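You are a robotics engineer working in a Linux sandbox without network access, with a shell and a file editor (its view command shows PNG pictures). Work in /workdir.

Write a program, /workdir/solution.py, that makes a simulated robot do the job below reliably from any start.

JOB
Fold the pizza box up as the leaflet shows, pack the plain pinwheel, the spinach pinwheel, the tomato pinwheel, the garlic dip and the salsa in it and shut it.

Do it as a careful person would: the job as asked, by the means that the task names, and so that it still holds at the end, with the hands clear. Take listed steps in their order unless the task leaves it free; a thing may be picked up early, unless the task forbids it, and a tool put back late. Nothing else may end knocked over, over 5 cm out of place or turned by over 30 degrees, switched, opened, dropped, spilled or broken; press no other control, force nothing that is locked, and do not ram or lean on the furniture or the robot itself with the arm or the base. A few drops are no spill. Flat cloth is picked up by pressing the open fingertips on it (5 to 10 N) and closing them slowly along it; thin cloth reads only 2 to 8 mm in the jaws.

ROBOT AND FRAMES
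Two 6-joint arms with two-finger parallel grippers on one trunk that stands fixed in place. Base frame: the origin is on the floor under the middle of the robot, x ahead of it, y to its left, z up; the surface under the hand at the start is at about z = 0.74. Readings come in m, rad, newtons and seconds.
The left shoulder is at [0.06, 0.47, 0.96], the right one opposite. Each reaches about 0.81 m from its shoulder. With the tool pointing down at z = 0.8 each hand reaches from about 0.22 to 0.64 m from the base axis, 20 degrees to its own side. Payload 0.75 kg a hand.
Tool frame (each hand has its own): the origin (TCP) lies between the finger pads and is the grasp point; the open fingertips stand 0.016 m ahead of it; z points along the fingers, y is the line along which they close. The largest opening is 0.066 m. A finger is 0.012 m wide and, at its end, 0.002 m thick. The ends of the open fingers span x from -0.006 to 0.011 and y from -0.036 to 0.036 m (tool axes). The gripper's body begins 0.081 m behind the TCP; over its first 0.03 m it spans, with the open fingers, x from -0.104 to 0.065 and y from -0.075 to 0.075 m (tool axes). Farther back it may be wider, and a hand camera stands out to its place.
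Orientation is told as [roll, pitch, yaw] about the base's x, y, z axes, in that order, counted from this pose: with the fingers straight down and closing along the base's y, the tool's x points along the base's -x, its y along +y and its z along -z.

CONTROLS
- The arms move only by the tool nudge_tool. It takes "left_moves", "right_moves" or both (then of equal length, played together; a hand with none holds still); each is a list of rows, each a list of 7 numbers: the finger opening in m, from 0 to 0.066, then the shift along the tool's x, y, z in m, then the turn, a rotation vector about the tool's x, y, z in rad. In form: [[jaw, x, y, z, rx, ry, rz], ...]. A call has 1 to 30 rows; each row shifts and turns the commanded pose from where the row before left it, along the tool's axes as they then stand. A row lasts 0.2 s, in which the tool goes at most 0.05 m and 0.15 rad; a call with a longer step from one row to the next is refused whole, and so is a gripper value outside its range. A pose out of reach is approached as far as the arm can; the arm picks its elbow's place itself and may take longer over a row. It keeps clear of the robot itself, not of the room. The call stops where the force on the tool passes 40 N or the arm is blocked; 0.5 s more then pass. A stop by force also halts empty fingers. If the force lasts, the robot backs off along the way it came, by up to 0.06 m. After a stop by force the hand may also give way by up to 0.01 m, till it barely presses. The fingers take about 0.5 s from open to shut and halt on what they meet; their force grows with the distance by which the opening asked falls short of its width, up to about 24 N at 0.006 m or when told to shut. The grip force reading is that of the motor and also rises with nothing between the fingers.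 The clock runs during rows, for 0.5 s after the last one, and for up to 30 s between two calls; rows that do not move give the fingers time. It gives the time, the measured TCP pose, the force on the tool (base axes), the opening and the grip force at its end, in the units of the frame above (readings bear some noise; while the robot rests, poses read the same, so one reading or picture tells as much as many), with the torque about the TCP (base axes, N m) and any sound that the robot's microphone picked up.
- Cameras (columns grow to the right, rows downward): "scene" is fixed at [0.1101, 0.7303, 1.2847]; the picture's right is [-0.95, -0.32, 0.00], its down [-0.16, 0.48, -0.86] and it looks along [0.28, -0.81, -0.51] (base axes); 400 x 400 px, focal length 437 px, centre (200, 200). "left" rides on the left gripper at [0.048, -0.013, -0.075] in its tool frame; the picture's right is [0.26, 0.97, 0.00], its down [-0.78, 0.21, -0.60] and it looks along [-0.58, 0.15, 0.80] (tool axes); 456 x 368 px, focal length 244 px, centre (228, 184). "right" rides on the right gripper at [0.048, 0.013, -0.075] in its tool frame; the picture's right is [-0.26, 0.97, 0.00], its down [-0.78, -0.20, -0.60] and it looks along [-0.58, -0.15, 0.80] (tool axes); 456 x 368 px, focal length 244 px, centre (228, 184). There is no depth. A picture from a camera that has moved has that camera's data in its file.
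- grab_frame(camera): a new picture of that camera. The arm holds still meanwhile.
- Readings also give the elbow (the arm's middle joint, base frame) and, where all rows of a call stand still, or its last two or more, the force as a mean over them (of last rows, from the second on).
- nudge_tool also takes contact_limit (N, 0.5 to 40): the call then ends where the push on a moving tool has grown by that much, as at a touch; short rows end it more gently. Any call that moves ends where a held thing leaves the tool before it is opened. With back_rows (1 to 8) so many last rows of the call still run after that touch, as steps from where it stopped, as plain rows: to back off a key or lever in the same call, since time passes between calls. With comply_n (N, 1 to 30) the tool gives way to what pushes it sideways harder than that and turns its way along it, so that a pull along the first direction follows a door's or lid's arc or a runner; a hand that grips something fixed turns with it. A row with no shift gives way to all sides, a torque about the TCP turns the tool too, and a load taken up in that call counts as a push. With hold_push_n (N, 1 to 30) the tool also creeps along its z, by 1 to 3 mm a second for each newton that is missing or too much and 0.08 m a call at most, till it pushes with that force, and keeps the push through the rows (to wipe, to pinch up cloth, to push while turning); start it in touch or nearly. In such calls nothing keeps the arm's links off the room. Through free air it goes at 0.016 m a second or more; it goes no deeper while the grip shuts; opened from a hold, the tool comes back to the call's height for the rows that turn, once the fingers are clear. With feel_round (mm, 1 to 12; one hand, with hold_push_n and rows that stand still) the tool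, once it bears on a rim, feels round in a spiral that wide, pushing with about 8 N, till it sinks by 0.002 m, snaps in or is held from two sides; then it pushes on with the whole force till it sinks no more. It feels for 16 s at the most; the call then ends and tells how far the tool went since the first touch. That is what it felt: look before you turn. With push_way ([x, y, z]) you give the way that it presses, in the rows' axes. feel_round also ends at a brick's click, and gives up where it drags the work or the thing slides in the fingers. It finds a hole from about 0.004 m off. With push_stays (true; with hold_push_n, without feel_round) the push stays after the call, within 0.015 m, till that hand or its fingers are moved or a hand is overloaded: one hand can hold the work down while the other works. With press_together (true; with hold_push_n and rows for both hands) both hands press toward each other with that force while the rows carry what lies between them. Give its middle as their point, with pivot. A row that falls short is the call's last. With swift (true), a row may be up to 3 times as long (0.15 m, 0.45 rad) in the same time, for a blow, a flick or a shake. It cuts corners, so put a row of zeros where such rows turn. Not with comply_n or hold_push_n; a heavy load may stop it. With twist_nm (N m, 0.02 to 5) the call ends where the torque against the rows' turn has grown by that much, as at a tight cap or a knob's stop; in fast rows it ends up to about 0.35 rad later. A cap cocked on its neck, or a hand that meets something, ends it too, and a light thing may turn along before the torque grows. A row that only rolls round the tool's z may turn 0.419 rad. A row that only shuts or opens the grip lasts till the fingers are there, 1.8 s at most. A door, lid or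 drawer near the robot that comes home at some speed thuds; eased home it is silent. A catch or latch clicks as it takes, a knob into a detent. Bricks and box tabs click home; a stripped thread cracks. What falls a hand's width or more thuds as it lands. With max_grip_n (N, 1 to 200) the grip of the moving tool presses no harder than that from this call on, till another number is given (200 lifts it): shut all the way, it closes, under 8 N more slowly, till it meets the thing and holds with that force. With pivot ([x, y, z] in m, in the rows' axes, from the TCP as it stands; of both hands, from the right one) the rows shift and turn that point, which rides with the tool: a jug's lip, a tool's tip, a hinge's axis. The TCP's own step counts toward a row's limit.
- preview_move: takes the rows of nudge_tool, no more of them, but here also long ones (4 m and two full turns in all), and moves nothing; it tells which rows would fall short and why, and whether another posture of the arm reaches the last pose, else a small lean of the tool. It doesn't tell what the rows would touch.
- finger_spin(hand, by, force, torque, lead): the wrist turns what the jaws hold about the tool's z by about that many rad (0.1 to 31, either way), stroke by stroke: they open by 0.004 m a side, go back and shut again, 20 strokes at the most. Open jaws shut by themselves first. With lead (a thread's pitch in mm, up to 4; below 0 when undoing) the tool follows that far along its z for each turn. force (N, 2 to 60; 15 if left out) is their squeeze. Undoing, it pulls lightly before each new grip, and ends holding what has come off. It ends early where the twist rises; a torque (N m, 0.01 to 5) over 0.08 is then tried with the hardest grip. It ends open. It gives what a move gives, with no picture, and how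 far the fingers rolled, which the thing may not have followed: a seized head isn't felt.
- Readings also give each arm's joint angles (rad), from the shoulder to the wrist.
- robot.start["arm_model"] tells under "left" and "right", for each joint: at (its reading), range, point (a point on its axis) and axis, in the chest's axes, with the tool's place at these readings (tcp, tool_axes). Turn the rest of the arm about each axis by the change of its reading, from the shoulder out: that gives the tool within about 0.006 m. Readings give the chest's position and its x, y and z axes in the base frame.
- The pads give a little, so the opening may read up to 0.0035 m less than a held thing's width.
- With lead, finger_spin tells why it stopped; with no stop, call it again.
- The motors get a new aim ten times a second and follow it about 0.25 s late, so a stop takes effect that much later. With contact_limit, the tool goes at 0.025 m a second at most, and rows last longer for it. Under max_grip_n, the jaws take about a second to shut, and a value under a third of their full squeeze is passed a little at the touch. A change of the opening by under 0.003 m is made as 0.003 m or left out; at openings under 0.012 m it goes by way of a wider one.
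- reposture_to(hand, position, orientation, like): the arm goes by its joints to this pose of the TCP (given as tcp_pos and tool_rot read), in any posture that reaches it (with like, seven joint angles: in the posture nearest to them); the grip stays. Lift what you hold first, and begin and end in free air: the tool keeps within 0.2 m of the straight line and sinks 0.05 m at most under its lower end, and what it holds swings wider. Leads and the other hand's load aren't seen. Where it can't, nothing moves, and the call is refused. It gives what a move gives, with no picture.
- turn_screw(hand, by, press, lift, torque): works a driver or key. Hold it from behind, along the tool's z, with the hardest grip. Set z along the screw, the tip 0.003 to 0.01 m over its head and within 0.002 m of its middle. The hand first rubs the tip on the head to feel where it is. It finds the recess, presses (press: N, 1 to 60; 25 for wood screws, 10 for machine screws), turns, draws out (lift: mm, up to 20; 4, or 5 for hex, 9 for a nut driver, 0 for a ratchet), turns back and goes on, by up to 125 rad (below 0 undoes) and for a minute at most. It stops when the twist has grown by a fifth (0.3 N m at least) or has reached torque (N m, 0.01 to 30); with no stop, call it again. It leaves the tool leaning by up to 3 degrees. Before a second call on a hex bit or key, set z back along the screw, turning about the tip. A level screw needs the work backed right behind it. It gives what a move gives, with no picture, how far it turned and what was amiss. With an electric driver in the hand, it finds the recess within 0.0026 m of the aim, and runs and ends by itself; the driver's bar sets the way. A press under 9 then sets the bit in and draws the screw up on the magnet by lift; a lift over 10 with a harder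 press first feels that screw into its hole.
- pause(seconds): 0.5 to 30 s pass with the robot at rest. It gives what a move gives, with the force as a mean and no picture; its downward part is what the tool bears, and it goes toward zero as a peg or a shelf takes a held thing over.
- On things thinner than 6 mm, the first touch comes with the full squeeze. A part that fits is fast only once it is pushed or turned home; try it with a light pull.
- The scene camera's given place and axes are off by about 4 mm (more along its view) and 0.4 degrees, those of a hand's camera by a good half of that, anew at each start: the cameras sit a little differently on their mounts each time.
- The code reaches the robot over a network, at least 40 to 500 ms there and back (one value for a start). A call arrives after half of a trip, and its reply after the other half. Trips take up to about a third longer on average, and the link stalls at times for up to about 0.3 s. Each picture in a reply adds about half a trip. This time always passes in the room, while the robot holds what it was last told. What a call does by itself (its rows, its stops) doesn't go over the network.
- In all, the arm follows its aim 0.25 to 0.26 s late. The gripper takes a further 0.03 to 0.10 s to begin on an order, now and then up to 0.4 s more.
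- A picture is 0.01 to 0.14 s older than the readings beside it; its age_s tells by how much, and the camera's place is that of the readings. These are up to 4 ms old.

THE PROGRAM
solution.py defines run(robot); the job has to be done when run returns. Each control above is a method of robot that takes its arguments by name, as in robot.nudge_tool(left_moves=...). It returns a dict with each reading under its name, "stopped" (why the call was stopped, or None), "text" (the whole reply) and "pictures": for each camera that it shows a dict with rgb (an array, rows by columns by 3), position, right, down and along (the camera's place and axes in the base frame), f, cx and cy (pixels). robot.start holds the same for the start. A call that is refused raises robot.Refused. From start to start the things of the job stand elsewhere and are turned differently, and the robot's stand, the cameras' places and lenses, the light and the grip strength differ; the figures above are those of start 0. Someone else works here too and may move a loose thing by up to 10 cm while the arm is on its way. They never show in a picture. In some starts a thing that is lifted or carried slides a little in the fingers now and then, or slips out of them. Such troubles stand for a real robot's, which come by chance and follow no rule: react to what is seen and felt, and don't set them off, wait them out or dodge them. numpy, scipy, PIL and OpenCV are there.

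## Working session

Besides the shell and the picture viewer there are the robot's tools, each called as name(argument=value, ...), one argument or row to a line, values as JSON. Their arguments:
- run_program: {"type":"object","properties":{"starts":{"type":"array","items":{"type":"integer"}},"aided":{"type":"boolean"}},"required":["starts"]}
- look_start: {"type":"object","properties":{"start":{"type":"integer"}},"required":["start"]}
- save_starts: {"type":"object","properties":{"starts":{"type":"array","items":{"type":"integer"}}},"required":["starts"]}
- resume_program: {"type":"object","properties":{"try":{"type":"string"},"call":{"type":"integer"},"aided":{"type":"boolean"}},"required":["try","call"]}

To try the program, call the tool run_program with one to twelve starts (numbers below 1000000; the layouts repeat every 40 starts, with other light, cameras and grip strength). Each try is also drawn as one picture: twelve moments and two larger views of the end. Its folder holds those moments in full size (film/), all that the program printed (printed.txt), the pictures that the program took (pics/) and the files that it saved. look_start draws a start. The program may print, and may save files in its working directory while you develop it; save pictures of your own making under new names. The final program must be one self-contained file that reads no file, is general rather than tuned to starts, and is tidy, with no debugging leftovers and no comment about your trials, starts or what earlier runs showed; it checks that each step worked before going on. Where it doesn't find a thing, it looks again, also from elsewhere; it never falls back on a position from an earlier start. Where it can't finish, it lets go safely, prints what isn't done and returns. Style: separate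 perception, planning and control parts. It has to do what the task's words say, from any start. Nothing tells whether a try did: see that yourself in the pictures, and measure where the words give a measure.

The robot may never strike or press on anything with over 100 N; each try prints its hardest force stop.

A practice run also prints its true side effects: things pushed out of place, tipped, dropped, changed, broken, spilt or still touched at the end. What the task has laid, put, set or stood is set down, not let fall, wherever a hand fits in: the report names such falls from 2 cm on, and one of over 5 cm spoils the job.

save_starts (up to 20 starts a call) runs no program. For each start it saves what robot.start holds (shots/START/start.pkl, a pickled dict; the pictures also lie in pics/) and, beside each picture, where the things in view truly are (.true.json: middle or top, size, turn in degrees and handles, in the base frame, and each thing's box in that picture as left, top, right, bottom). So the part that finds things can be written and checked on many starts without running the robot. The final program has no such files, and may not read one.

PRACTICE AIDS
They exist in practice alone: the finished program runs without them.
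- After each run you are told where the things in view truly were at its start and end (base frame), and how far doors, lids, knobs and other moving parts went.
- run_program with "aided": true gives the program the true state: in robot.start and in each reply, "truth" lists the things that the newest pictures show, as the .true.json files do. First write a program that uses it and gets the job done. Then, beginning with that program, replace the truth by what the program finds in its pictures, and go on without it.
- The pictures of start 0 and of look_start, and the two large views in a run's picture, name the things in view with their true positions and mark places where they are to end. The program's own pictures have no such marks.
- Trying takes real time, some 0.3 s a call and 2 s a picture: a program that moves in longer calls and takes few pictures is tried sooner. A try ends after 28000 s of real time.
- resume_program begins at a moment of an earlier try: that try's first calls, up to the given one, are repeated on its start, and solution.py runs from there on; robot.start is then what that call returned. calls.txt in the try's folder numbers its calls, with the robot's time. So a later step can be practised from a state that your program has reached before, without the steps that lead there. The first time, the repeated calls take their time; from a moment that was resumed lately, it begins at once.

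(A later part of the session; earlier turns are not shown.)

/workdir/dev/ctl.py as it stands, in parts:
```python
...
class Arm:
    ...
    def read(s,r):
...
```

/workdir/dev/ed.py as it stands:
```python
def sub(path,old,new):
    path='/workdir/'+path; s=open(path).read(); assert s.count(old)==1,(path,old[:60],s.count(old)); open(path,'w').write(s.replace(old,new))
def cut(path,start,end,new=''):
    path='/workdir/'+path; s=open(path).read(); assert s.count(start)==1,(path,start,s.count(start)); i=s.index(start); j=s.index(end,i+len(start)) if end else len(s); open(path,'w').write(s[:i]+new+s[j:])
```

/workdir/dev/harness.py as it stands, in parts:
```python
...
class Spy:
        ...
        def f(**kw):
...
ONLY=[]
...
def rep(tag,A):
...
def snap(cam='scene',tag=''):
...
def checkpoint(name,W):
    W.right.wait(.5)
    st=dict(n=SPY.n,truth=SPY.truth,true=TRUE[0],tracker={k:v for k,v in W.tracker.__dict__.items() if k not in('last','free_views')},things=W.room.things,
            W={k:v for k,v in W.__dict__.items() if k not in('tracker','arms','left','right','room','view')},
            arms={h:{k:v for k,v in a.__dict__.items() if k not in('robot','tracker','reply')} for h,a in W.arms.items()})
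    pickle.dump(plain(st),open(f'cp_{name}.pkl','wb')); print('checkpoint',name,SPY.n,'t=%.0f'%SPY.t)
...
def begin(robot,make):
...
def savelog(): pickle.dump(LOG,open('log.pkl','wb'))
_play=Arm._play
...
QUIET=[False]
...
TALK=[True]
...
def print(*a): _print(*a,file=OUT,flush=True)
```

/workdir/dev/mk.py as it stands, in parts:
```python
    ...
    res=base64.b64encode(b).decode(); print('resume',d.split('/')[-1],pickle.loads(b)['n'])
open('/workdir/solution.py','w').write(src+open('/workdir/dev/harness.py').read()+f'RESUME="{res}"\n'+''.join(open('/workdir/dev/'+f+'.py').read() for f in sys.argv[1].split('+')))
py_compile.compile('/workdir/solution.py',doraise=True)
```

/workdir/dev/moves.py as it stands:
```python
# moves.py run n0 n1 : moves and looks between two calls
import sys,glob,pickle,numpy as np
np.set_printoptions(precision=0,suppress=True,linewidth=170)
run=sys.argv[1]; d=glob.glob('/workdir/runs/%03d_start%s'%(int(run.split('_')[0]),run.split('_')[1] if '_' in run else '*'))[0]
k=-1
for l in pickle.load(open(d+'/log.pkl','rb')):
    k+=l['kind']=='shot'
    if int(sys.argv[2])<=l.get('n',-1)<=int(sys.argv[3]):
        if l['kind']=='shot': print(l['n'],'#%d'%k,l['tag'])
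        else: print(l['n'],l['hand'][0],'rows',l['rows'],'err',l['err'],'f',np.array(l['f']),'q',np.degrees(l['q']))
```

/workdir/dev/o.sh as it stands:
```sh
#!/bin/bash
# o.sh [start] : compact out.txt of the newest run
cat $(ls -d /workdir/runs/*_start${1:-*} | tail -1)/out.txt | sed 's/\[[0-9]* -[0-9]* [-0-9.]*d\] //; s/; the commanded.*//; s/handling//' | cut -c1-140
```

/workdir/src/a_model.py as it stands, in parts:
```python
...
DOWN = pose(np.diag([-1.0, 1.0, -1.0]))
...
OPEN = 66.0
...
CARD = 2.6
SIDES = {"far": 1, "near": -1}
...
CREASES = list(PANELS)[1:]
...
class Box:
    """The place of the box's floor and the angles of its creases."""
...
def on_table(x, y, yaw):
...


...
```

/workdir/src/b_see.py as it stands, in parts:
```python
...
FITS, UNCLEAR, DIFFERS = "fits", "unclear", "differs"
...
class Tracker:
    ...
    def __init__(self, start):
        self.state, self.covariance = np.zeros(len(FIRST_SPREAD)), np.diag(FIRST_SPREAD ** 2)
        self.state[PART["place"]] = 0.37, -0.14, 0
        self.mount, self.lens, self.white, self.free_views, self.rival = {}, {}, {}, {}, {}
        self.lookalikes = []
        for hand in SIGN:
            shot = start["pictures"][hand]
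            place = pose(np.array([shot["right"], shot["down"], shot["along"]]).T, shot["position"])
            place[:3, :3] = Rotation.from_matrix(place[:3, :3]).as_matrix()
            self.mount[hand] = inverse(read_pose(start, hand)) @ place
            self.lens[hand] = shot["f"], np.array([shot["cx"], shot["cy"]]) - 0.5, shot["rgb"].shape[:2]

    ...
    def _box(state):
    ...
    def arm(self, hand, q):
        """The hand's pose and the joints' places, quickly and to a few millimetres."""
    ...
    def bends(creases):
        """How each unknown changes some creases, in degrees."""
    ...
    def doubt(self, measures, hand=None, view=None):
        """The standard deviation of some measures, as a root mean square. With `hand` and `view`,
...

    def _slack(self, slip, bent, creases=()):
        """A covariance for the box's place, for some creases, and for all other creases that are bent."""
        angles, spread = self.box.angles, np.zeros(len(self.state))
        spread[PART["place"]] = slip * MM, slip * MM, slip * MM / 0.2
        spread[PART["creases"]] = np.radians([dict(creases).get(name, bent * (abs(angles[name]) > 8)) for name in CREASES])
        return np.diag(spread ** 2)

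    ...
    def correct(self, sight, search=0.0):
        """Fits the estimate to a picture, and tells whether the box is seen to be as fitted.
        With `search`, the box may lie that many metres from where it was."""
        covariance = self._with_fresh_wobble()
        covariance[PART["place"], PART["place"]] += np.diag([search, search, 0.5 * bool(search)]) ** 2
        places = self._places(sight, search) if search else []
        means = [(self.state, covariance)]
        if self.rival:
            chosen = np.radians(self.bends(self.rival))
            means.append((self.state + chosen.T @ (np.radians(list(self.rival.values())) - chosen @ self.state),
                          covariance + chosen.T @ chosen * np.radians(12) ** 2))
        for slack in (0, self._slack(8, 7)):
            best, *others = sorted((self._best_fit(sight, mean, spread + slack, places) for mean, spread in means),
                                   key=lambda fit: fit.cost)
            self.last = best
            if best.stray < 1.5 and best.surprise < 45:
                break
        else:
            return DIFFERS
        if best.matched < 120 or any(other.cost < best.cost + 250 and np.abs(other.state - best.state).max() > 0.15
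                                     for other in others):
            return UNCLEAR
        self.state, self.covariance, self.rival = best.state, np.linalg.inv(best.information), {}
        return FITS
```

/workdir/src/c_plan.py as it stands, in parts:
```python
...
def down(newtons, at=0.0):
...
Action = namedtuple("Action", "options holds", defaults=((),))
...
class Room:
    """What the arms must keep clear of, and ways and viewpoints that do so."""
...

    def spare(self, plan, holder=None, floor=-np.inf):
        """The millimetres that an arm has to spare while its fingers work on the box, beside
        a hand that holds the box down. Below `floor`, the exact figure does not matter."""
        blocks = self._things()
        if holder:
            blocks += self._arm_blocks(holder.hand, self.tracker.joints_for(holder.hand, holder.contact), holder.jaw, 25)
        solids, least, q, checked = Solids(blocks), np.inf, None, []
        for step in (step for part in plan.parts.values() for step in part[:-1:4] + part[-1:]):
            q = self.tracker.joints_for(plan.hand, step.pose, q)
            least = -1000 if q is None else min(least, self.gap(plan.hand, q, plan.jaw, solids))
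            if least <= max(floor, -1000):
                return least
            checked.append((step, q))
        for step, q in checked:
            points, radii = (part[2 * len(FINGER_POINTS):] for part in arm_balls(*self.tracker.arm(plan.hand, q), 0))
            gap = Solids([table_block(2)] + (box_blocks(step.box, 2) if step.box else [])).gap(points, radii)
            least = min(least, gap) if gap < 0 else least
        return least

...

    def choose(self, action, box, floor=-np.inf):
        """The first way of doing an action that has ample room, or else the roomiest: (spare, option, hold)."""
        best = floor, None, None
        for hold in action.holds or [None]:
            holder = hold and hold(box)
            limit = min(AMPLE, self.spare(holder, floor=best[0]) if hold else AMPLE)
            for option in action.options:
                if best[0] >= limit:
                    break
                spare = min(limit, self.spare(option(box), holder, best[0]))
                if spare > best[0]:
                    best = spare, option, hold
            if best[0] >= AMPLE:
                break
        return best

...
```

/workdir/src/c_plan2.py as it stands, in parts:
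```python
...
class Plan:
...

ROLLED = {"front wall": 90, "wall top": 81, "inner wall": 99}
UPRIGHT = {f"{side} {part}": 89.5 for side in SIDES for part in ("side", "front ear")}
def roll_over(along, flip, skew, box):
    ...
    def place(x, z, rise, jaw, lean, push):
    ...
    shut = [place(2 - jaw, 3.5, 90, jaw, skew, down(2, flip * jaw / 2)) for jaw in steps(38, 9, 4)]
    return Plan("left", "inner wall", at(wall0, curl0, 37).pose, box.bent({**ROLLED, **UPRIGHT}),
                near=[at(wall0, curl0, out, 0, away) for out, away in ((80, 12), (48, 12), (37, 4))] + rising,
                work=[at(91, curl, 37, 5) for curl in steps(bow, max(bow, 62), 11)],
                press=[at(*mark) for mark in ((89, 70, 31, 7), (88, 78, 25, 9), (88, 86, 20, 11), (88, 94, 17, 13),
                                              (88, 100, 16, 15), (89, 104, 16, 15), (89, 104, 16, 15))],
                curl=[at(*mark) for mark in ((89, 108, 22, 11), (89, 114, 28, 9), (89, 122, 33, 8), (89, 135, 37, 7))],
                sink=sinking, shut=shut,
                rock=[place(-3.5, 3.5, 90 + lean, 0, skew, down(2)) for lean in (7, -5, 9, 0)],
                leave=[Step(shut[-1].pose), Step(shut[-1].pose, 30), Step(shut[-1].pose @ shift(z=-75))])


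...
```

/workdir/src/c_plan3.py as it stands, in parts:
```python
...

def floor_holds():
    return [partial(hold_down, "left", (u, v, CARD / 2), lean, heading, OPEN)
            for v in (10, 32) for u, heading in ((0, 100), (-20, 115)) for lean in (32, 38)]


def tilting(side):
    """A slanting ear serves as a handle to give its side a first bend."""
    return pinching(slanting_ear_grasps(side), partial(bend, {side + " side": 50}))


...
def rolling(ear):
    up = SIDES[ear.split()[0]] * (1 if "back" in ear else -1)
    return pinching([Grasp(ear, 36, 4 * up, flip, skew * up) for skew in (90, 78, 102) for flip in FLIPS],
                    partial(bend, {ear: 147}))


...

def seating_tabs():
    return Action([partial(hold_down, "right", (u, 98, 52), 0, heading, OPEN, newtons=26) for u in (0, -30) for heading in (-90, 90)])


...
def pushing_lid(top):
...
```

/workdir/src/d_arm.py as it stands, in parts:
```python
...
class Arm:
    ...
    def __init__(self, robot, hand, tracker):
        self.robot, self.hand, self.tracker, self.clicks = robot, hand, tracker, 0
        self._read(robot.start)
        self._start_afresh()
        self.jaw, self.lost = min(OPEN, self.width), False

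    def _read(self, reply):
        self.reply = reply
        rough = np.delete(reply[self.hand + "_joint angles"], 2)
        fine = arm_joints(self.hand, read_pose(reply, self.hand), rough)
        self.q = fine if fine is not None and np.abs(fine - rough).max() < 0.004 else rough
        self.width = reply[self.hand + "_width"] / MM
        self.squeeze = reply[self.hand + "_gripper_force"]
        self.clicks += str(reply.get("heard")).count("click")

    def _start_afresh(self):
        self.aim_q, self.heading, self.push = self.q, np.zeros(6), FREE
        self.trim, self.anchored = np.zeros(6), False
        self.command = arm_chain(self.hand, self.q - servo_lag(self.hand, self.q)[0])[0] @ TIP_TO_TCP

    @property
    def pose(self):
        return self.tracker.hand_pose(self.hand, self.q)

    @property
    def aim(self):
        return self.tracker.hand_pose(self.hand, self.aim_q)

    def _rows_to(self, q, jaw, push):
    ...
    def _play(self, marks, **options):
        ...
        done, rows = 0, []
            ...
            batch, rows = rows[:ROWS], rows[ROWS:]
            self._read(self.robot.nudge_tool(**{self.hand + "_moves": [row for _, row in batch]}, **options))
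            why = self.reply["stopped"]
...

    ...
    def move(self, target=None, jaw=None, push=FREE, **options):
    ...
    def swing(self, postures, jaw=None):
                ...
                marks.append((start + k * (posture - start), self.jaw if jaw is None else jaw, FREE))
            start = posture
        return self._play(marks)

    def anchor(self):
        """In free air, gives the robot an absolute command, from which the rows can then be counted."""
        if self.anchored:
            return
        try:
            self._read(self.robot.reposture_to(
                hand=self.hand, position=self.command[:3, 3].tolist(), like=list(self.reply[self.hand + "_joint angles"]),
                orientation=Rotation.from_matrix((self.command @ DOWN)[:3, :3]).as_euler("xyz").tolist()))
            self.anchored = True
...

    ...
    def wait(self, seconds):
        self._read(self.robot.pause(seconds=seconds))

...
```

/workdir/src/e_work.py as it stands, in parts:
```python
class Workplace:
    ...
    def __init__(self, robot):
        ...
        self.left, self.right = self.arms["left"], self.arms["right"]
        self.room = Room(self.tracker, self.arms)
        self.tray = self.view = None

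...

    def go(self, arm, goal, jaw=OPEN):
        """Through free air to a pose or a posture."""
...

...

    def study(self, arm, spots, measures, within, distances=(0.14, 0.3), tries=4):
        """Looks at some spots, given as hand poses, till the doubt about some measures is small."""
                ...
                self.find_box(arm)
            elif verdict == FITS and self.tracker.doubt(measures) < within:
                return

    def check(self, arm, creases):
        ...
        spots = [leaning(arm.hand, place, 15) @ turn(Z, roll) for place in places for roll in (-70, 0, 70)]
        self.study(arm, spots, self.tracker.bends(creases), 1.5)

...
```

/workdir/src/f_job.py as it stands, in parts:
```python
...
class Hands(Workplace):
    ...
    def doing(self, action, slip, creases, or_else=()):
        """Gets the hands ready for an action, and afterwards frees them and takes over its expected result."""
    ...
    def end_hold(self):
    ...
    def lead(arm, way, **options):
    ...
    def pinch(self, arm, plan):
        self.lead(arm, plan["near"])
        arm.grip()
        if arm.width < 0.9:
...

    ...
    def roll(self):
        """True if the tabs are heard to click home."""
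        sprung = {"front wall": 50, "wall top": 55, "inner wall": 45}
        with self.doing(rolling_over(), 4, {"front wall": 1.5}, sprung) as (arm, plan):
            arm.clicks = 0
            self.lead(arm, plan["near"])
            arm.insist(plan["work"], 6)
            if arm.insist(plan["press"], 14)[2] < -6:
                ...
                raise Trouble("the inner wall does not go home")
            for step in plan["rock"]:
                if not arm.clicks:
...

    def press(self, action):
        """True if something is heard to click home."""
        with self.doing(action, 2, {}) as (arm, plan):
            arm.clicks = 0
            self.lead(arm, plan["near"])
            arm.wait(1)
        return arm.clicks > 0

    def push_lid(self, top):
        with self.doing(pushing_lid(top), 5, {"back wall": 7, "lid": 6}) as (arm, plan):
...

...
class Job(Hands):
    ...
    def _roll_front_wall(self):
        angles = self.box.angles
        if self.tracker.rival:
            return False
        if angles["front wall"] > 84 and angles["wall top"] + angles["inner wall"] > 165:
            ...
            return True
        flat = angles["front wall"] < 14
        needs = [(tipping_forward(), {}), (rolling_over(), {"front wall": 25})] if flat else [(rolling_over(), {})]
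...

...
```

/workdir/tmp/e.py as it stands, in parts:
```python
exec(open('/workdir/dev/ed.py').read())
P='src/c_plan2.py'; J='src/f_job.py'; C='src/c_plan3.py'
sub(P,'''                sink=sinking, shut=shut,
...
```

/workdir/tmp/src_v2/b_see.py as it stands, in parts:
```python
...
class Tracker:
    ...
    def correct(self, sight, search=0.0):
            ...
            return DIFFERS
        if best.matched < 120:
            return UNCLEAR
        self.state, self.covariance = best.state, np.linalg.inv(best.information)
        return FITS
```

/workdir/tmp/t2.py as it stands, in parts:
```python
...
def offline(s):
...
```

```bash
cd /workdir && python3 dev/moves.py 54_0 262 312 | cut -c1-150; cat runs/054_start0/out.txt | head -30 | cut -c1-200
```

```text
262 l rows 1 err [-4.  1. -3.] f [-5.  8.  6.] q [57. 41. 84. 25. 16. 30.]
263 l rows 1 err [-1.  4. -3.] f [-5.  8.  6.] q [58. 42. 82. 12. 17. 43.]
264 l rows 1 err [-1. -1. -0.] f [-1.  6.  9.] q [59. 43. 81.  5. 19. 49.]
265 l rows 1 err [-2. -0. -1.] f [-1.  2.  9.] q [60. 43. 81. -2. 20. 55.]
266 l rows 1 err [-2.  4. -6.] f [ 1.  2. 10.] q [61. 44. 80. -8. 23. 61.]
267 l rows 1 err [-2.  2. -3.] f [-2.  4. 12.] q [ 62.  44.  78. -13.  25.  65.]
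268 l rows 1 err [-3.  1. -0.] f [-4.  5. 16.] q [ 63.  45.  77. -17.  28.  68.]
269 l rows 1 err [-3.  1. -1.] f [-4.  6. 17.] q [ 63.  46.  75. -20.  31.  70.]
270 l rows 1 err [-2.  0. -4.] f [-5.  5. 15.] q [ 63.  46.  75. -20.  31.  70.]
271 l rows 1 err [-2.  4. -3.] f [-2.  4. 12.] q [ 64.  47.  73. -20.  33.  71.]
272 l rows 1 err [ -1.   7. -10.] f [-3.  6.  7.] q [ 64.  50.  70. -22.  36.  72.]
273 l rows 1 err [-0.  2. -5.] f [-4.  7.  5.] q [ 65.  52.  66. -24.  40.  71.]
274 l rows 2 err [-2. -3.  2.] f [-5. 10.  5.] q [ 67.  56.  57. -26.  49.  69.]
275 l rows 1 err [-7. -1. -6.] f [-4. 10.  3.] q [ 68.  60.  53. -25.  53.  69.]
276 l rows 1 err [-6. -2. -1.] f [-1. -0.  9.] q [ 68.  60.  52. -25.  53.  69.]
277 l rows 1 err [-6. -2.  2.] f [-4.  3. 10.] q [ 68.  60.  53. -26.  53.  69.]
278 l rows 1 err [-6. -3.  2.] f [-1. -3. -3.] q [ 68.  60.  54. -26.  52.  70.]
280 l rows 1 err [-4. -2.  2.] f [-3.  2. 10.] q [ 68.  59.  55. -26.  51.  69.]
281 l rows 1 err [-4. -3.  2.] f [  3. -11.   0.] q [ 67.  59.  55. -26.  51.  70.]
282 l rows 1 err [-4. -4.  2.] f [  4. -13.  -1.] q [ 67.  59.  56. -26.  50.  70.]
283 l rows 1 err [-4. -4.  2.] f [  3. -10.  -2.] q [ 67.  58.  57. -26.  50.  70.]
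284 l rows 1 err [-4. -4.  2.] f [-0. -3. -1.] q [ 67.  58.  58. -26.  49.  70.]
285 l rows 1 err [-4. -4.  2.] f [  3. -11.  -0.] q [ 67.  58.  58. -26.  50.  70.]
286 l rows 1 err [-4. -3.  2.] f [ 4. -8. -1.] q [ 67.  57.  59. -27.  49.  71.]
287 l rows 1 err [-3. -2.  2.] f [  3. -10.  -0.] q [ 67.  57.  59. -27.  49.  71.]
288 l rows 2 err [-2. -2.  3.] f [-4. 13.  8.] q [ 68.  62.  48. -28.  60.  67.]
289 l rows 3 err [-2. -2.  2.] f [  6. -13.  -1.] q [ 66.  55.  64. -26.  42.  72.]
290 l rows 3 err [ 0. -3.  3.] f [-5. 13.  8.] q [ 68.  65.  44. -27.  64.  66.]
291 l rows 2 err [-1. -2.  3.] f [  5. -13.  -2.] q [ 67.  57.  58. -26.  50.  70.]
292 l rows 6 err [-1.  2. -0.] f [  5. -12.  -4.] q [ 70.  46.  67. -26.  53.  71.]
293 r rows 6 err [ 9.  9. 27.] f [ 6.  2. -4.] q [ 21.  15. 120.  56.  39. -98.]
294 r rows 7 err [ 8.  8. 31.] f [ 1.  0. -4.] q [  29.    9.  117.   50.   40. -139.]
295 #5 r fits m201 s0.1 z1 err -1 7 1.1d WT=78+3~2 IW=102-3~2
296 r rows 9 err [ 8.  7. 29.] f [-8. -4. -0.] q [ 24.  15. 106.  44.  46. -87.]
297 #6 r fits m365 s0.0 z3 err 3 6 1.1d WT=78+3~2 IW=102-3~2
298 r rows 5 err [10.  9. 30.] f [ 8.  2. -3.] q [ 26.  11. 116.  58.  39. -88.]
299 #7 r fits m346 s0.0 z0 err 3 6 1.1d WT=78+3~2 IW=102-3~2
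300 r rows 7 err [12. 11. 32.] f [0. 1. 3.] q [ 25.  25. 121.  94.  43. -74.]
301 #8 r fits m258 s0.0 z0 err 3 6 1.1d WT=78+3~2 IW=102-3~2
304 l rows 42 err [-1. -0. -0.] f [5. 1. 3.] q [-12. -24. 110.   1.  91. -14.]
305 r rows 27 err [10.  9. 37.] f [ -9. -11.  -1.] q [ 49.  39.  59.  -1.  81. -26.]
306 #9 r fits m406 s0.0 z6 err 3 8 1.0d WT=78+3~2 IW=102-3~2 NFE=90-5~2
307 r rows 8 err [-1.  1.  2.] f [2. 2. 4.] q [ 49.  46.  66.  -0.  70. -26.]
309 r rows 6 err [ 9.  9. 39.] f [ 1. -0. -5.] q [ 49.  38.  56.  -1.  85. -26.]
312 r rows 16 err [ 8.  8. 25.] f [10.  4. -2.] q [ 20.  23.  93.   2.  65. -59.]
242 == handling[(far side, 27, 0, 1, 0, 84), slide]  spare 14 t=590 [389 -159 -0.9d] FW=32
251 == roll_over[15, -1, 27] hold_down[(30, -35, 1.3), 34, -90, 66.0] spare 12 t=607 [378 -161 -10.5d] FW=32
   STOP 279 stopped in row 1 (left hand): the held thing left the tool; the commanded pose is now the measured one
301 == hold_down[(0, 98, 52), 0, -90, 66.0]  spare 14 t=679 [382 -164 -10.4d] FW=90 WT=78 IW=102
310 DONE c r w66.0 g0 (40 117 183.3) (-26 117 181.9) [382 -164 -10.4d] FW=90 WT=80 IW=99
checkpoint c 311 t=703
311 == handling[(far back ear, 36, 4, 1, 90, None), bend]  spare 14 t=703 
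314    . r w15.1 g0 (117 -113 56.0) (102 -113 56.2) [381 -164 -10.2d] FBE=-2 NBE=-3
turn the far back ear in: the fingers missed the card; trying again
321 == handling[(far back ear, 36, 4, 1, 90, None), bend]  spare 14 t=726 
324    . r w14.6 g0 (116 -110 54.0) (102 -111 54.2) [381 -164 -10.2d] FBE=-2 NBE=-3
turn the far back ear in: the fingers missed the card; trying again
330 == handling[(far back ear, 36, 4, 1, 90, None), bend]  spare 14 t=746 
333    . r w14.6 g0 (117 -111 55.0) (103 -112 55.0) [381 -164 -10.2d] FBE=-2 NBE=-3
turn the far back ear in: the fingers missed the card; trying again
338 == handling[(far back ear, 36, 4, 1, 90, None), bend]  spare 14 t=765 
341    . r w15.1 g0 (117 -111 53.9) (102 -111 53.8) [381 -164 -10.2d] FBE=-2 NBE=-3
turn the far back ear in: the fingers missed the card; trying again
350 == handling[(far back ear, 36, 4, 1, 90, None), bend]  spare 14 t=798 
353    . r w15.1 g0 (116 -113 56.2) (101 -113 56.3) [381 -164 -10.2d] FBE=-2 NBE=-3
turn the far back ear in: the fingers missed the card; trying again
360 == handling[(far back ear, 36, 4, 1, 90, None), bend]  spare 14 t=818 
363    . r w15.1 g0 (117 -111 53.4) (101 -112 53.5) [381 -164 -10.2d] FBE=-2 NBE=-3
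turn the far back ear in: the fingers missed the card; trying again
371 == handling[(far back ear, 36, 4, 1, 90, None), bend]  spare 14 t=849 
375    . r w15.1 g0 (117 -109 53.6) (102 -110 53.5) [381 -164 -10.2d] FBE=-2 NBE=-3
turn the far back ear in: the fingers missed the card; trying again
380 == handling[(far back ear, 36, 4, 1, 90, None), bend]  spare 14 t=871 
383    . r w15.1 g0 (117 -107 55.5) (102 -108 55.6) [381 -164 -10.2d] FBE=-2 NBE=-3
turn the far back ear in: the fingers missed the card; trying again
```

```bash
cd /workdir && cat > tmp/p.py <<'EOF'
exec(open('/workdir/dev/ed.py').read())
sub('src/d_arm.py','''        self.jaw, self.lost = min(OPEN, self.width), False
''','''        self.jaw, self.lost, self.partner = min(OPEN, self.width), False, None
''')
sub('src/d_arm.py','''    @property
    def pose(self):''','''    def _carry_on(self, reply):
        """A stop of the other hand has reset this one's command too, so it takes up its push again."""
        mark = self.aim_q, self.jaw, self.push
        self._read(reply)
        self._start_afresh()
        if mark[2].any():
            self._read(self.robot.nudge_tool(**{self.hand + "_moves": self._rows_to(*mark)}))

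    @property
    def pose(self):''')
sub('src/d_arm.py','''                self._start_afresh()
                row = re.search''','''                self._start_afresh()
                if why:
                    self.partner._carry_on(self.reply)
                row = re.search''')
sub('src/d_arm.py','''            start = posture
        return self._play(marks)
''','''            start = posture
        arrived = self._play(marks)
        self.anchored &= np.linalg.norm((self.pose - self.aim)[:3, 3]) < 0.012
        self.anchor()
        return arrived
''')
sub('src/e_work.py','''        self.room = Room(self.tracker, self.arms)
''','''        self.left.partner, self.right.partner = self.right, self.left
        self.room = Room(self.tracker, self.arms)
''')
sub('dev/harness.py',"not in('robot','tracker','reply')","not in('robot','tracker','reply','partner')")
EOF
python3 tmp/p.py && python3 dev/mk.py h8 50_0 b 241
```

```text
resume 050_start0 241
```

resume_program(
  try="050_start0",
  call=241,
  aided=true,
)

```text
start 0: the program ran to its end; ended at 836 s after 124 calls; force stops 0; side effects: none; picture: runs/055_start0/film.png
truly, at the start (base frame, m): pizza box middle [0.331, -0.102, 0.741], turned -175.0 degrees; plain pinwheel middle [0.568, 0.243, 0.754], turned -93.0 degrees; pizza box inside top [0.331, -0.103, 0.743], turned -175.0 degrees; spinach pinwheel middle [0.483, 0.247, 0.754], turned -23.0 degrees; tomato pinwheel middle [0.399, 0.252, 0.754], turned 47.0 degrees; garlic dip middle [0.524, 0.163, 0.754], turned 87.0 degrees; salsa middle [0.434, 0.168, 0.754], turned 87.0 degrees; pizza box front wall middle [0.321, 0.024, 0.741], turned to -0.0 degrees (shut 90.0, open 0.0); pizza box right side middle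 [0.211, -0.111, 0.741], turned to 0.0 degrees (shut 90.0, open 0.0); pizza box right front ear middle [0.2, 0.016, 0.741], turned to -0.0 degrees (shut 90.0, open 0.0); pizza box wall top middle [0.319, 0.052, 0.741], turned to -0.0 degrees (shut 90.0, open 0.0); pizza box inner wall middle [0.317, 0.079, 0.741], turned to 0.0 degrees (shut 90.0, open 0.0); pizza box left side middle [0.452, -0.092, 0.741], turned to 0.0 degrees (shut 90.0, open 0.0); pizza box left front ear middle [0.442, 0.035, 0.741], turned to -0.0 degrees (shut 90.0, open 0.0); pizza box back wall middle [0.341, -0.228, 0.741], turned to -0.0 degrees (shut 90.0, open 0.0); pizza box right back ear middle [0.221, -0.237, 0.741], turned to 0.0 degrees (shut 90.0, open 0.0)
truly, at the end (base frame, m): pizza box middle [0.358, -0.034, 0.742], turned -160.0 degrees; plain pinwheel middle [0.569, 0.244, 0.754], turned -93.0 degrees; pizza box inside top [0.358, -0.035, 0.743], turned -160.0 degrees; spinach pinwheel middle [0.484, 0.249, 0.754], turned -23.0 degrees; tomato pinwheel middle [0.399, 0.253, 0.754], turned 47.0 degrees; garlic dip middle [0.524, 0.164, 0.754], turned 87.0 degrees; salsa middle [0.434, 0.169, 0.754], turned 87.0 degrees; pizza box lid middle [0.442, -0.266, 0.742], turned to -0.0 degrees (shut 90.0, open 0.0); pizza box lid flap middle [0.482, -0.376, 0.742], turned to 0.2 degrees (shut 90.0, open 0.0); pizza box left lid wing middle [0.548, -0.231, 0.742], turned to 1.3 degrees (shut 90.0, open 0.0); pizza box leaflet middle [0.704, -0.215, 0.873], turned -98.0 degrees; small orange t-shirt middle [0.422, 0.468, 0.772], its own corners (two of the hem, then the upper outer ends) [[0.501, 0.473, 0.741], [0.429, 0.465, 0.741], [0.373, 0.567, 0.741], [0.477, 0.391, 0.741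]], the middle of its top edge [0.338, 0.491, 0.745], 20% lying open; pizza box right lid wing middle [0.338, -0.307, 0.742], turned to 0.7 degrees (shut 90.0, open 0.0); pizza box left back ear middle [0.458, -0.106, 0.766], turned to 82.2 degrees (shut 90.0, open 0.0); pizza box right back ear middle [0.324, -0.173, 0.766], turned to 39.8 degrees (shut 90.0, open 0.0); pizza box back wall middle [0.401, -0.152, 0.742], turned to 0.0 degrees (shut 90.0, open 0.0)
truly, parts that move: pizza box front wall turns from 90 (shut) to 0 (open) degrees: -0 at the start, -0 to 93 on the way, 89.4 at the end; pizza box right side turns from 90 (shut) to 0 (open) degrees: 0 at the start, 0 to 90.2 on the way, 89.3 at the end; pizza box right front ear turns from 90 (shut) to 0 (open) degrees: -0 at the start, -0 to 106.6 on the way, 89.6 at the end; pizza box wall top turns from 90 (shut) to 0 (open) degrees: -0 at the start, -0 to 95 on the way, 91 at the end; pizza box inner wall turns from 90 (shut) to 0 (open) degrees: 0 at the start, 0 to 109.3 on the way, 88.1 at the end; pizza box left side turns from 90 (shut) to 0 (open) degrees: 0 at the start, 0 to 90 on the way, 89.6 at the end; pizza box left front ear turns from 90 (shut) to 0 (open) degrees: -0 at the start, -0 to 106.8 on the way, 89.6 at the end; pizza box back wall turns from 90 (shut) to 0 (open) degrees: -0 at the start, -1.4 to 0.3 on the way, 0 at the end
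```

```bash
cd /workdir && dev/o.sh
```

```text
242 == [(far side, 27, 0, 1, 0, 84), slide]  spare 14 t=590 FW=32
251 == roll_over[15, -1, 27] hold_down[(30, -35, 1.3), 34, -90, 66.0] spare 13 t=606 FW=32
   STOP 280 stopped in row 1 (left hand): the held thing left the tool
   STOP 287 stopped in row 1 (left hand): the held thing left the tool
305 == hold_down[(0, 98, 52), 0, -90, 66.0]  spare 14 t=683 FW=90 WT=75 IW=104
   !! 312 heard click, click
315 DONE c r w66.0 g0 (32 110 143.7) (-34 108 143.4) FW=89 WT=91 IW=88
checkpoint c 316 t=708
316 == [(far back ear, 36, 4, 1, 90, None), bend]  spare 14 t=708 
319    . r w15.1 g0 (112 -125 29.8) (97 -126 30.4) FBE=-2 NBE=-3
321    . r w2.1 g24 (64 -71 30.3) FBE=121 NBE=-3
323    . r w2.1 g24 (65 -109 30.7) [436 -141 -36.3d z3 r-0 p1] FBE=59 NBE=-3
324    . r w28.1 g0 (76 -120 85.1) (61 -96 85.1) FBE=58 NBE=-3
326   #12 r diff m61 s11.1 z0 err -54 -17 26.4d WT=91-10~4 IW=88+11~4 FBE=58+26~6 NS=89-3~3 NFE=90-6~3
329 == [(far back ear, 36, 4, 1, 90, None), bend]  spare 14 t=743 
332    . r w15.1 g0 (69 -116 33.6) (61 -103 34.2) FBE=58 NBE=-3
334    . r w2.1 g24 (74 -60 33.5) FBE=146 NBE=-3
336    . r w2.1 g24 (60 -95 32.8) [439 -142 -37.6d z2 r0 p1] FBE=82 NBE=-3
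337    . r w28.1 g0 (66 -109 87.1) (62 -81 87.2) FBE=82 NBE=-3
339 == [(near back ear, 36, -4, -1, -90, None), bend]  spare 14 t=769 
344    . r w15.1 g0 (-91 -131 27.6) (-107 -131 26.9) FBE=82 NBE=-3
347    . r w2.1 g24 (-54 -93 27.0) [359 -35 19.0d z3 r-1 p1] FBE=82 NBE=90
349    . r w2.1 g24 (-75 -129 26.4) [358 -33 19.9d z3 r-1 p0] FBE=82 NBE=26
350    . r w28.1 g0 (-64 -117 87.0) (-89 -130 86.8) FBE=82 NBE=40
352   #19 r diff m52 s33.9 z0 err 79 -99 -56.8d WT=91-25~4 IW=88+11~8 FS=90-3~2 FBE=82-3~2 NS=89-3~2 NFE=90-10~4 NBE=40+47~6
353   #20 r uncl* m918 s0.0 z14 err -0 6 1.1d WT=91-23~4 IW=88+16~8 FS=90-3~2 FFE=90-6~9 FBE=82-3~2 NFE=90-9~4 NBE=40+44~6
355   #21 r uncl* m555 s0.0 z6 err -1 8 0.8d WT=91-25~4 IW=88+11~8 FBE=82-4~2 NFE=90-10~4 NBE=40+44~6
357   #22 r uncl* m543 s0.0 z5 err -1 8 1.1d WT=91-25~4 IW=88+11~8 FS=90-3~2 FBE=82-4~2 NFE=90-10~4 NBE=40+44~6
359   #23 r uncl* m372 s0.0 z5 err -0 7 1.1d WT=91-24~4 IW=88+11~8 FS=90-3~2 FBE=82-3~2 NFE=90-10~4 NBE=40-43~6
361   #24 r uncl* m473 s0.0 z7 err 0 6 0.9d WT=91-24~4 IW=88+11~8 FFE=90-9~9 FBE=82-3~2 NFE=90-10~4 NBE=40-43~6
363   #25 r uncl* m570 s0.0 z6 err 0 4 0.9d WT=91-24~4 IW=88+11~8 FBE=82-3~2 NFE=90-11~4 NBE=40-37~6
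365   #26 r uncl* m584 s0.0 z8 err 0 5 0.9d WT=91-24~4 IW=88+11~8 FS=90-3~2 FFE=90-10~9 FBE=82-3~2 NFE=90-10~4 NBE=40-43~6
TROUBLE Trouble('the box is not to be seen')
```

```bash
cd /workdir && cat > tmp/p.py <<'EOF'
exec(open('/workdir/dev/ed.py').read())
sub('src/c_plan3.py','''                    partial(bend, {ear: 147}))''','''                    partial(bend, {ear: 147}), floor_holds() if "back" in ear else ())''')
# tracker: locked creases, undecided rivals
sub('src/b_see.py','''        self.lookalikes = []
''','''        self.lookalikes, self.locked = [], {}
''')
sub('src/b_see.py','''    def _slack(self, slip, bent, creases=()):''','''    def lock(self, angles):
        """Takes some creases as fixed for good."""
        self.locked, self.rival, chosen = angles, {}, np.radians(self.bends(angles))
        others = np.eye(len(self.state)) - chosen.T @ chosen
        self.state = others @ self.state + chosen.T @ np.radians(list(angles.values()))
        self.covariance = others @ self.covariance @ others + chosen.T @ chosen * np.radians(0.6) ** 2

    def _slack(self, slip, bent, creases=()):''')
sub('src/b_see.py','''np.radians([dict(creases).get(name, bent * (abs(angles[name]) > 8)) for name in CREASES])''',
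 '''np.radians([dict(creases).get(name, bent * (abs(angles[name]) > 8)) * (name not in self.locked)
                                              for name in CREASES])''')
cut('src/b_see.py','''        if best.matched < 120 or any(''',None,'''        if best.matched < 120:
            return UNCLEAR
        undecided = [self._box(other.state).angles for other in others
                     if other.cost < best.cost + 250 and np.abs(other.state - best.state).max() > 0.15]
        self.state, self.covariance = best.state, np.linalg.inv(best.information)
        self.rival = {name: angles[name] for angles in undecided for name in self.rival}
        return FITS
''')
sub('src/e_work.py','''    def study(self, arm, spots, measures, within, distances=(0.14, 0.3), tries=4):''','''    def study(self, arm, spots, measures, within, distances=(0.14, 0.3), tries=4, decide=False):''')
sub('src/e_work.py','''self.tracker.doubt(measures) < within:''','''self.tracker.doubt(measures) < within and not (decide and self.tracker.rival):''')
sub('src/e_work.py','''self.tracker.bends(creases), 1.5)''','''self.tracker.bends(creases), 1.5, decide=True)''')
# clicks
sub('src/d_arm.py','''        self.clicks += str(reply.get("heard")).count("click")
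''','''
    def _call(self, control, **arguments):
        self._read(getattr(self.robot, control)(**arguments))
        self.clicks += str(self.reply.get("heard")).count("click")
''')
sub('src/d_arm.py','''self._read(self.robot.nudge_tool(**{self.hand + "_moves": self._rows_to(*mark)}))''','''self._call("nudge_tool", **{self.hand + "_moves": self._rows_to(*mark)})''')
sub('src/d_arm.py','''self._read(self.robot.nudge_tool(**{self.hand + "_moves": [row for _, row in batch]}, **options))''','''self._call("nudge_tool", **{self.hand + "_moves": [row for _, row in batch]}, **options)''')
sub('src/d_arm.py','''            self._read(self.robot.reposture_to(
                hand=self.hand, position=self.command[:3, 3].tolist(), like=list(self.reply[self.hand + "_joint angles"]),
                orientation=Rotation.from_matrix((self.command @ DOWN)[:3, :3]).as_euler("xyz").tolist()))''','''            self._call("reposture_to", hand=self.hand, position=self.command[:3, 3].tolist(),
                       orientation=Rotation.from_matrix((self.command @ DOWN)[:3, :3]).as_euler("xyz").tolist(),
                       like=list(self.reply[self.hand + "_joint angles"]))''')
sub('src/d_arm.py','''self._read(self.robot.pause(seconds=seconds))''','''self._call("pause", seconds=seconds)''')
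sub('src/e_work.py','''    def go(self, arm''','''    @property
    def clicks(self):
        return self.left.clicks + self.right.clicks

    def go(self, arm''')
sub('src/f_job.py','''        """True if the tabs are heard to click home."""
''','')
sub('src/f_job.py','''            arm.clicks = 0
            self.lead(arm, plan["near"])
            arm.insist''','''            self.lead(arm, plan["near"])
            arm.insist''')
cut('src/f_job.py','''            for step in plan["rock"]:''','''    def push_lid''','''
    def press(self, action):
        with self.doing(action, 2, {}) as (arm, plan):
            self.lead(arm, plan["near"])
            arm.wait(1)

''')
cut('src/f_job.py','''        if self.tracker.rival:
            return False''','''        flat = angles''','''        if self.clicks < 2 and self.tracker.rival:
            return False
        if self.clicks >= 2 or angles["front wall"] > 84 and angles["wall top"] + angles["inner wall"] > 160:
            for u in (0, 45, -45):
                if self.clicks < 2:
                    self.press(seating_tabs(u))
            if self.clicks:
                self.tracker.lock({**ROLLED, **UPRIGHT})
            return self.clicks > 0
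''')
sub('src/c_plan3.py','''def seating_tabs():
    return Action([partial(hold_down, "right", (u, 98, 52), 0, heading, OPEN, newtons=26) for u in (0, -30) for heading in (-90, 90)])''',
'''def seating_tabs(u):
    return Action([partial(hold_down, "right", (u, 98, 52), lean, heading, OPEN, newtons=26) for lean in (0, 15) for heading in (-90, 90)])''')
sub('src/c_plan2.py','ROLLED = {"front wall": 90, "wall top": 81, "inner wall": 99}','ROLLED = {"front wall": 89.5, "wall top": 86, "inner wall": 94}')
sub('src/c_plan2.py','''                rock=[place(-3.5, 3.5, 90 + lean, 0, skew, down(2)) for lean in (7, -5, 9, 0)],
''','')
EOF
python3 tmp/p.py && cat > dev/h9.py <<'EOF'
def shut_test(W):
    with W.doing(pushing_lid(84),5,{"back wall":7,"lid":6}) as (A,plan):
        W.lead(A,plan['near']); w=plan['work']
        for k in range(0,len(w),4): W.lead(A,w[k:k+4]); k>14 and snap()
        W.end_hold(); snap(); rep('free',A)
        for n in (5,10,18): A.move(plan['back'][0].pose,push=down(n)); rep('press %d'%n,A)
        A.wait(8); snap()
    snap(); rep('end',A)
def run(robot):
    W=begin(robot,Job); QUIET[0]=True; TALK[0]=False; LIMIT[0]=SPY.t+750
    def stage(name,f,*a):
        f(*a); snap(); rep('DONE '+name,W.right); checkpoint(name,W)
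    try:
        W.tracker.lock({**ROLLED,**UPRIGHT}); snap()
        TALK[0]=True; ONLY[:]=["FBE","NBE","BW","L","FWi","NWi","FL"]
        stage('d',W.turn_ears_in,'back'); stage('e',W.raise_lid_flaps); stage('f',W.raise_back_wall); shut_test(W)
    except (Trouble,Enough) as t: print('TROUBLE',repr(t))
    finally: savelog()
EOF
python3 dev/mk.py h9 55_0 c; cat tmp/t9.py | head -30
```

```text
resume 055_start0 316
exec(open('/workdir/tmp/t2.py').read().split("if __name__")[0])
tr,room=offline(4)
F={'far side':89,'near side':89,'far front ear':90,'near front ear':90,**ROLLED,'far back ear':84,'near back ear':84}
for x,y,yaw in ((.38,-.1,0),(.38,-.16,0),(.35,-.1,0),(.41,-.1,0),(.38,-.1,15),(.38,-.1,-15)):
    B=Box(on_table(x,y,np.radians(yaw)),{**{n:0 for n in CREASES},**F}); R={'back wall':35}; Wn={**R,'far wing':85,'near wing':85}
    L=[('tb',tipping_back(),{})]+[(w[0]+k,f(w),{**R,w:a}) for w in('far wing','near wing') for k,f,a in(('1',raising_wing,0),('2',overbending,60))]+[('fl',raising_flap(),Wn),('p20',pushing_lid(20),{**Wn,'flap':85}),('p84',pushing_lid(84),{**Wn,'flap':85,'back wall':50,'lid':5})]
    print(x,y,yaw,' '.join('%s=%.0f'%(k,room.choose(a,B.bent(an))[0]) for k,a,an in L),'room %.0f'%room.room_for(B))
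```

```bash
cd /workdir && cat > tmp/t10.py <<'EOF'
exec(open('/workdir/tmp/t2.py').read().split("if __name__")[0])
tr,room=offline(4)
F={'far side':89,'near side':89,'far front ear':90,'near front ear':90,**ROLLED}
for x,y,yaw in ((.38,-.1,0),(.38,-.16,0),(.35,-.1,0),(.41,-.1,0),(.38,-.1,15),(.38,-.1,-15),(.38,-.16,-10)):
    B=Box(on_table(x,y,np.radians(yaw)),{**{n:0 for n in CREASES},**F})
    print(x,y,yaw,[round(room.choose(rolling(s+' back ear'),B)[0]) for s in SIDES],[round(room.choose(seating_tabs(u),B)[0]) for u in (0,45,-45)])
EOF
python3 tmp/t10.py
```

```text
0.38 -0.1 0 [14, -15] [14, 14, 14]
0.38 -0.16 0 [14, -15] [14, 14, 14]
0.35 -0.1 0 [14, -15] [14, 14, 14]
0.41 -0.1 0 [14, -15] [14, 13, 14]
0.38 -0.1 15 [14, -15] [14, 14, 14]
0.38 -0.1 -15 [14, 1] [14, 14, 14]Traceback (most recent call last):
  File "/workdir/tmp/t10.py", line 6, in <module>
    print(x,y,yaw,[round(room.choose(rolling(s+' back ear'),B)[0]) for s in SIDES],[round(room.choose(seating_tabs(u),B)[0]) for u in (0,45,-45)])
                         ~~~~~~~~~~~^^^^^^^^^^^^^^^^^^^^^^^^^^
  File "<string>", line 937, in choose
  File "<string>", line 909, in spare
  File "<string>", line 885, in _arm_blocks
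  File "<string>", line 580, in arm
TypeError: unsupported operand type(s) for +: 'NoneType' and 'float'
```

```bash
cd /workdir && sed -i 's/def choose(self, action, box, floor=-np.inf):/def choose(self, action, box, floor=-1000):/; s/def spare(self, plan, holder=None, floor=-np.inf):/def spare(self, plan, holder=None, floor=-1000):/; s/if least <= max(floor, -1000):/if least <= floor:/' src/c_plan.py && cat > tmp/t10.py <<'EOF'
exec(open('/workdir/tmp/t2.py').read().split("if __name__")[0])
tr,room=offline(4)
F={'far side':89,'near side':89,'far front ear':90,'near front ear':90,**ROLLED}
for x,y,yaw in ((.38,-.1,0),(.38,-.16,-10),(.38,-.1,-15)):
    B=Box(on_table(x,y,np.radians(yaw)),{**{n:0 for n in CREASES},**F})
    for s in SIDES:
        A=rolling(s+' back ear'); print(x,y,yaw,s,'alone',[round(room.spare(o(B))) for o in A.options])
        print('   ',[(u,v,h,l,round(room.choose(Action(A.options,[partial(hold_down,'left',(u,v,CARD/2),l,h,OPEN)]),B)[0])) for u,v in((0,32),(40,32),(40,45),(-30,45)) for h in (90,115) for l in (25,36)])
        print('   top',[(u,h,l,round(room.choose(Action(A.options,[partial(hold_down,'left',(u,98,52),l,h,OPEN)]),B)[0])) for u in (0,40) for h in (90,115) for l in (0,15,30)])
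EOF
python3 tmp/t10.py
```

```text
0.38 -0.1 0 far alone [89, -353, 80, -393, 77, -310]
    [(0, 32, 90, 25, -8), (0, 32, 90, 36, 10), (0, 32, 115, 25, -10), (0, 32, 115, 36, 14), (40, 32, 90, 25, -24), (40, 32, 90, 36, -14), (40, 32, 115, 25, -32), (40, 32, 115, 36, -11), (40, 45, 90, 25, -19), (40, 45, 90, 36, -7), (40, 45, 115, 25, -21), (40, 45, 115, 36, 0), (-30, 45, 90, 25, 14), (-30, 45, 90, 36, 14), (-30, 45, 115, 25, 14), (-30, 45, 115, 36, -2)]
   top [(0, 90, 0, 5), (0, 90, 15, 14), (0, 90, 30, 14), (0, 115, 0, -13), (0, 115, 15, 14), (0, 115, 30, 14), (40, 90, 0, -1000), (40, 90, 15, 3), (40, 90, 30, 14), (40, 115, 0, -1000), (40, 115, 15, 2), (40, 115, 30, 14)]
0.38 -0.1 0 near alone [37, -42, 32, -38, 31, -51]
    [(0, 32, 90, 25, -33), (0, 32, 90, 36, -18), (0, 32, 115, 25, -22), (0, 32, 115, 36, -17), (40, 32, 90, 25, -7), (40, 32, 90, 36, 6), (40, 32, 115, 25, -7), (40, 32, 115, 36, 8), (40, 45, 90, 25, -1), (40, 45, 90, 36, 14), (40, 45, 115, 25, 1), (40, 45, 115, 36, 14), (-30, 45, 90, 25, -38), (-30, 45, 90, 36, -24), (-30, 45, 115, 25, -31), (-30, 45, 115, 36, -23)]
   top [(0, 90, 0, -22), (0, 90, 15, -1), (0, 90, 30, 14), (0, 115, 0, -4), (0, 115, 15, 14), (0, 115, 30, 14), (40, 90, 0, -1000), (40, 90, 15, 14), (40, 90, 30, 14), (40, 115, 0, -1000), (40, 115, 15, 14), (40, 115, 30, 14)]
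0.38 -0.16 -10 far alone [118, -365, 59, -413, 113, -311]
    [(0, 32, 90, 25, -1000), (0, 32, 90, 36, -11), (0, 32, 115, 25, -18), (0, 32, 115, 36, 14), (40, 32, 90, 25, -1000), (40, 32, 90, 36, -1000), (40, 32, 115, 25, -1000), (40, 32, 115, 36, -12), (40, 45, 90, 25, -1000), (40, 45, 90, 36, -1000), (40, 45, 115, 25, -1000), (40, 45, 115, 36, 0), (-30, 45, 90, 25, 3), (-30, 45, 90, 36, 14), (-30, 45, 115, 25, 14), (-30, 45, 115, 36, 14)]
   top [(0, 90, 0, -1000), (0, 90, 15, -1000), (0, 90, 30, 14), (0, 115, 0, -1000), (0, 115, 15, 5), (0, 115, 30, 14), (40, 90, 0, -1000), (40, 90, 15, -1000), (40, 90, 30, 2), (40, 115, 0, -1000), (40, 115, 15, -1000), (40, 115, 30, 14)]
0.38 -0.16 -10 near alone [19, -18, 10, -20, 17, -10]
    [(0, 32, 90, 25, -1000), (0, 32, 90, 36, -11), (0, 32, 115, 25, -18), (0, 32, 115, 36, -10), (40, 32, 90, 25, -1000), (40, 32, 90, 36, -1000), (40, 32, 115, 25, -1000), (40, 32, 115, 36, -12), (40, 45, 90, 25, -1000), (40, 45, 90, 36, -1000), (40, 45, 115, 25, -1000), (40, 45, 115, 36, 1), (-30, 45, 90, 25, -12), (-30, 45, 90, 36, -10), (-30, 45, 115, 25, -10), (-30, 45, 115, 36, -10)]
   top [(0, 90, 0, -1000), (0, 90, 15, -1000), (0, 90, 30, 14), (0, 115, 0, -1000), (0, 115, 15, 5), (0, 115, 30, 14), (40, 90, 0, -1000), (40, 90, 15, -1000), (40, 90, 30, 2), (40, 115, 0, -1000), (40, 115, 15, -1000), (40, 115, 30, 14)]
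0.38 -0.1 -15 far alone [105, -404, 63, -443, 104, -353]
    [(0, 32, 90, 25, -8), (0, 32, 90, 36, 10), (0, 32, 115, 25, -10), (0, 32, 115, 36, 14), (40, 32, 90, 25, -1000), (40, 32, 90, 36, -14), (40, 32, 115, 25, -32), (40, 32, 115, 36, -11), (40, 45, 90, 25, -21), (40, 45, 90, 36, -7), (40, 45, 115, 25, -21), (40, 45, 115, 36, 0), (-30, 45, 90, 25, 14), (-30, 45, 90, 36, 14), (-30, 45, 115, 25, 14), (-30, 45, 115, 36, 14)]
   top [(0, 90, 0, -2), (0, 90, 15, 14), (0, 90, 30, 14), (0, 115, 0, -13), (0, 115, 15, 14), (0, 115, 30, 14), (40, 90, 0, -1000), (40, 90, 15, -2), (40, 90, 30, 14), (40, 115, 0, -1000), (40, 115, 15, 2), (40, 115, 30, 14)]
0.38 -0.1 -15 near alone [15, 15, 5, 5, 13, -4]
    [(0, 32, 90, 25, -8), (0, 32, 90, 36, -2), (0, 32, 115, 25, -11), (0, 32, 115, 36, 1), (40, 32, 90, 25, -1000), (40, 32, 90, 36, -6), (40, 32, 115, 25, -2), (40, 32, 115, 36, 10), (40, 45, 90, 25, -21), (40, 45, 90, 36, 3), (40, 45, 115, 25, 9), (40, 45, 115, 36, 14), (-30, 45, 90, 25, -12), (-30, 45, 90, 36, -4), (-30, 45, 115, 25, -7), (-30, 45, 115, 36, -4)]
   top [(0, 90, 0, -4), (0, 90, 15, 14), (0, 90, 30, 14), (0, 115, 0, -2), (0, 115, 15, 14), (0, 115, 30, 14), (40, 90, 0, -1000), (40, 90, 15, -2), (40, 90, 30, 14), (40, 115, 0, -1000), (40, 115, 15, 12), (40, 115, 30, 14)]
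```

```bash
cd /workdir && cat > tmp/p.py <<'EOF'
exec(open('/workdir/dev/ed.py').read())
cut('src/c_plan3.py','''def floor_holds():''','''def tilting''','''def floor_holds():
    """The left hand keeps the box in place by its floor, or else by the top of its front wall."""
    spots = [(0, 10, 32, 100), (0, 20, 38, 115), (-30, 38, 32, 90), (40, 38, 36, 95), (-25, 20, 38, 112)]
    return ([partial(hold_down, "left", (u, v, CARD / 2), lean, heading, OPEN) for u, v, lean, heading in spots]
            + [partial(hold_down, "left", (0, 99, 51), lean, 90, OPEN, newtons=16) for lean in (22, 31)])


''')
EOF
python3 tmp/p.py; cat > tmp/t10.py <<'EOF'
exec(open('/workdir/tmp/t2.py').read().split("if __name__")[0])
tr,room=offline(4)
F={'far side':89,'near side':89,'far front ear':90,'near front ear':90,**ROLLED}
for x,y,yaw in ((.38,-.1,0),(.38,-.16,0),(.35,-.1,0),(.41,-.1,0),(.38,-.1,15),(.38,-.1,-15),(.38,-.16,-10)):
    B=Box(on_table(x,y,np.radians(yaw)),{**{n:0 for n in CREASES},**F})
    print(x,y,yaw,[(round(c[0]),c[2] and c[2].args[1:4]) for s in SIDES for c in [room.choose(rolling(s+' back ear'),B)]],[round(room.choose(seating_tabs(u),B)[0]) for u in (0,45,-45)])
EOF
python3 tmp/t10.py;  python3 dev/mk.py h9 55_0 c
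```

```text
0.38 -0.1 0 [(14, ((-30, 38, 1.3), 32, 90)), (14, ((0, 99, 51), 31, 90))] [14, 14, 14]
0.38 -0.16 0 [(14, ((-30, 38, 1.3), 32, 90)), (14, ((0, 99, 51), 31, 90))] [14, 14, 14]
0.35 -0.1 0 [(14, ((-30, 38, 1.3), 32, 90)), (9, ((40, 38, 1.3), 36, 95))] [14, 14, 14]
0.41 -0.1 0 [(14, ((-30, 38, 1.3), 32, 90)), (14, ((0, 99, 51), 31, 90))] [14, 13, 14]
0.38 -0.1 15 [(14, ((-30, 38, 1.3), 32, 90)), (14, ((0, 99, 51), 31, 90))] [14, 14, 14]
0.38 -0.1 -15 [(14, ((-30, 38, 1.3), 32, 90)), (14, ((0, 99, 51), 22, 90))] [14, 14, 14]
0.38 -0.16 -10 [(14, ((-25, 20, 1.3), 38, 112)), (14, ((0, 99, 51), 31, 90))] [14, 14, 14]
resume 055_start0 316
```

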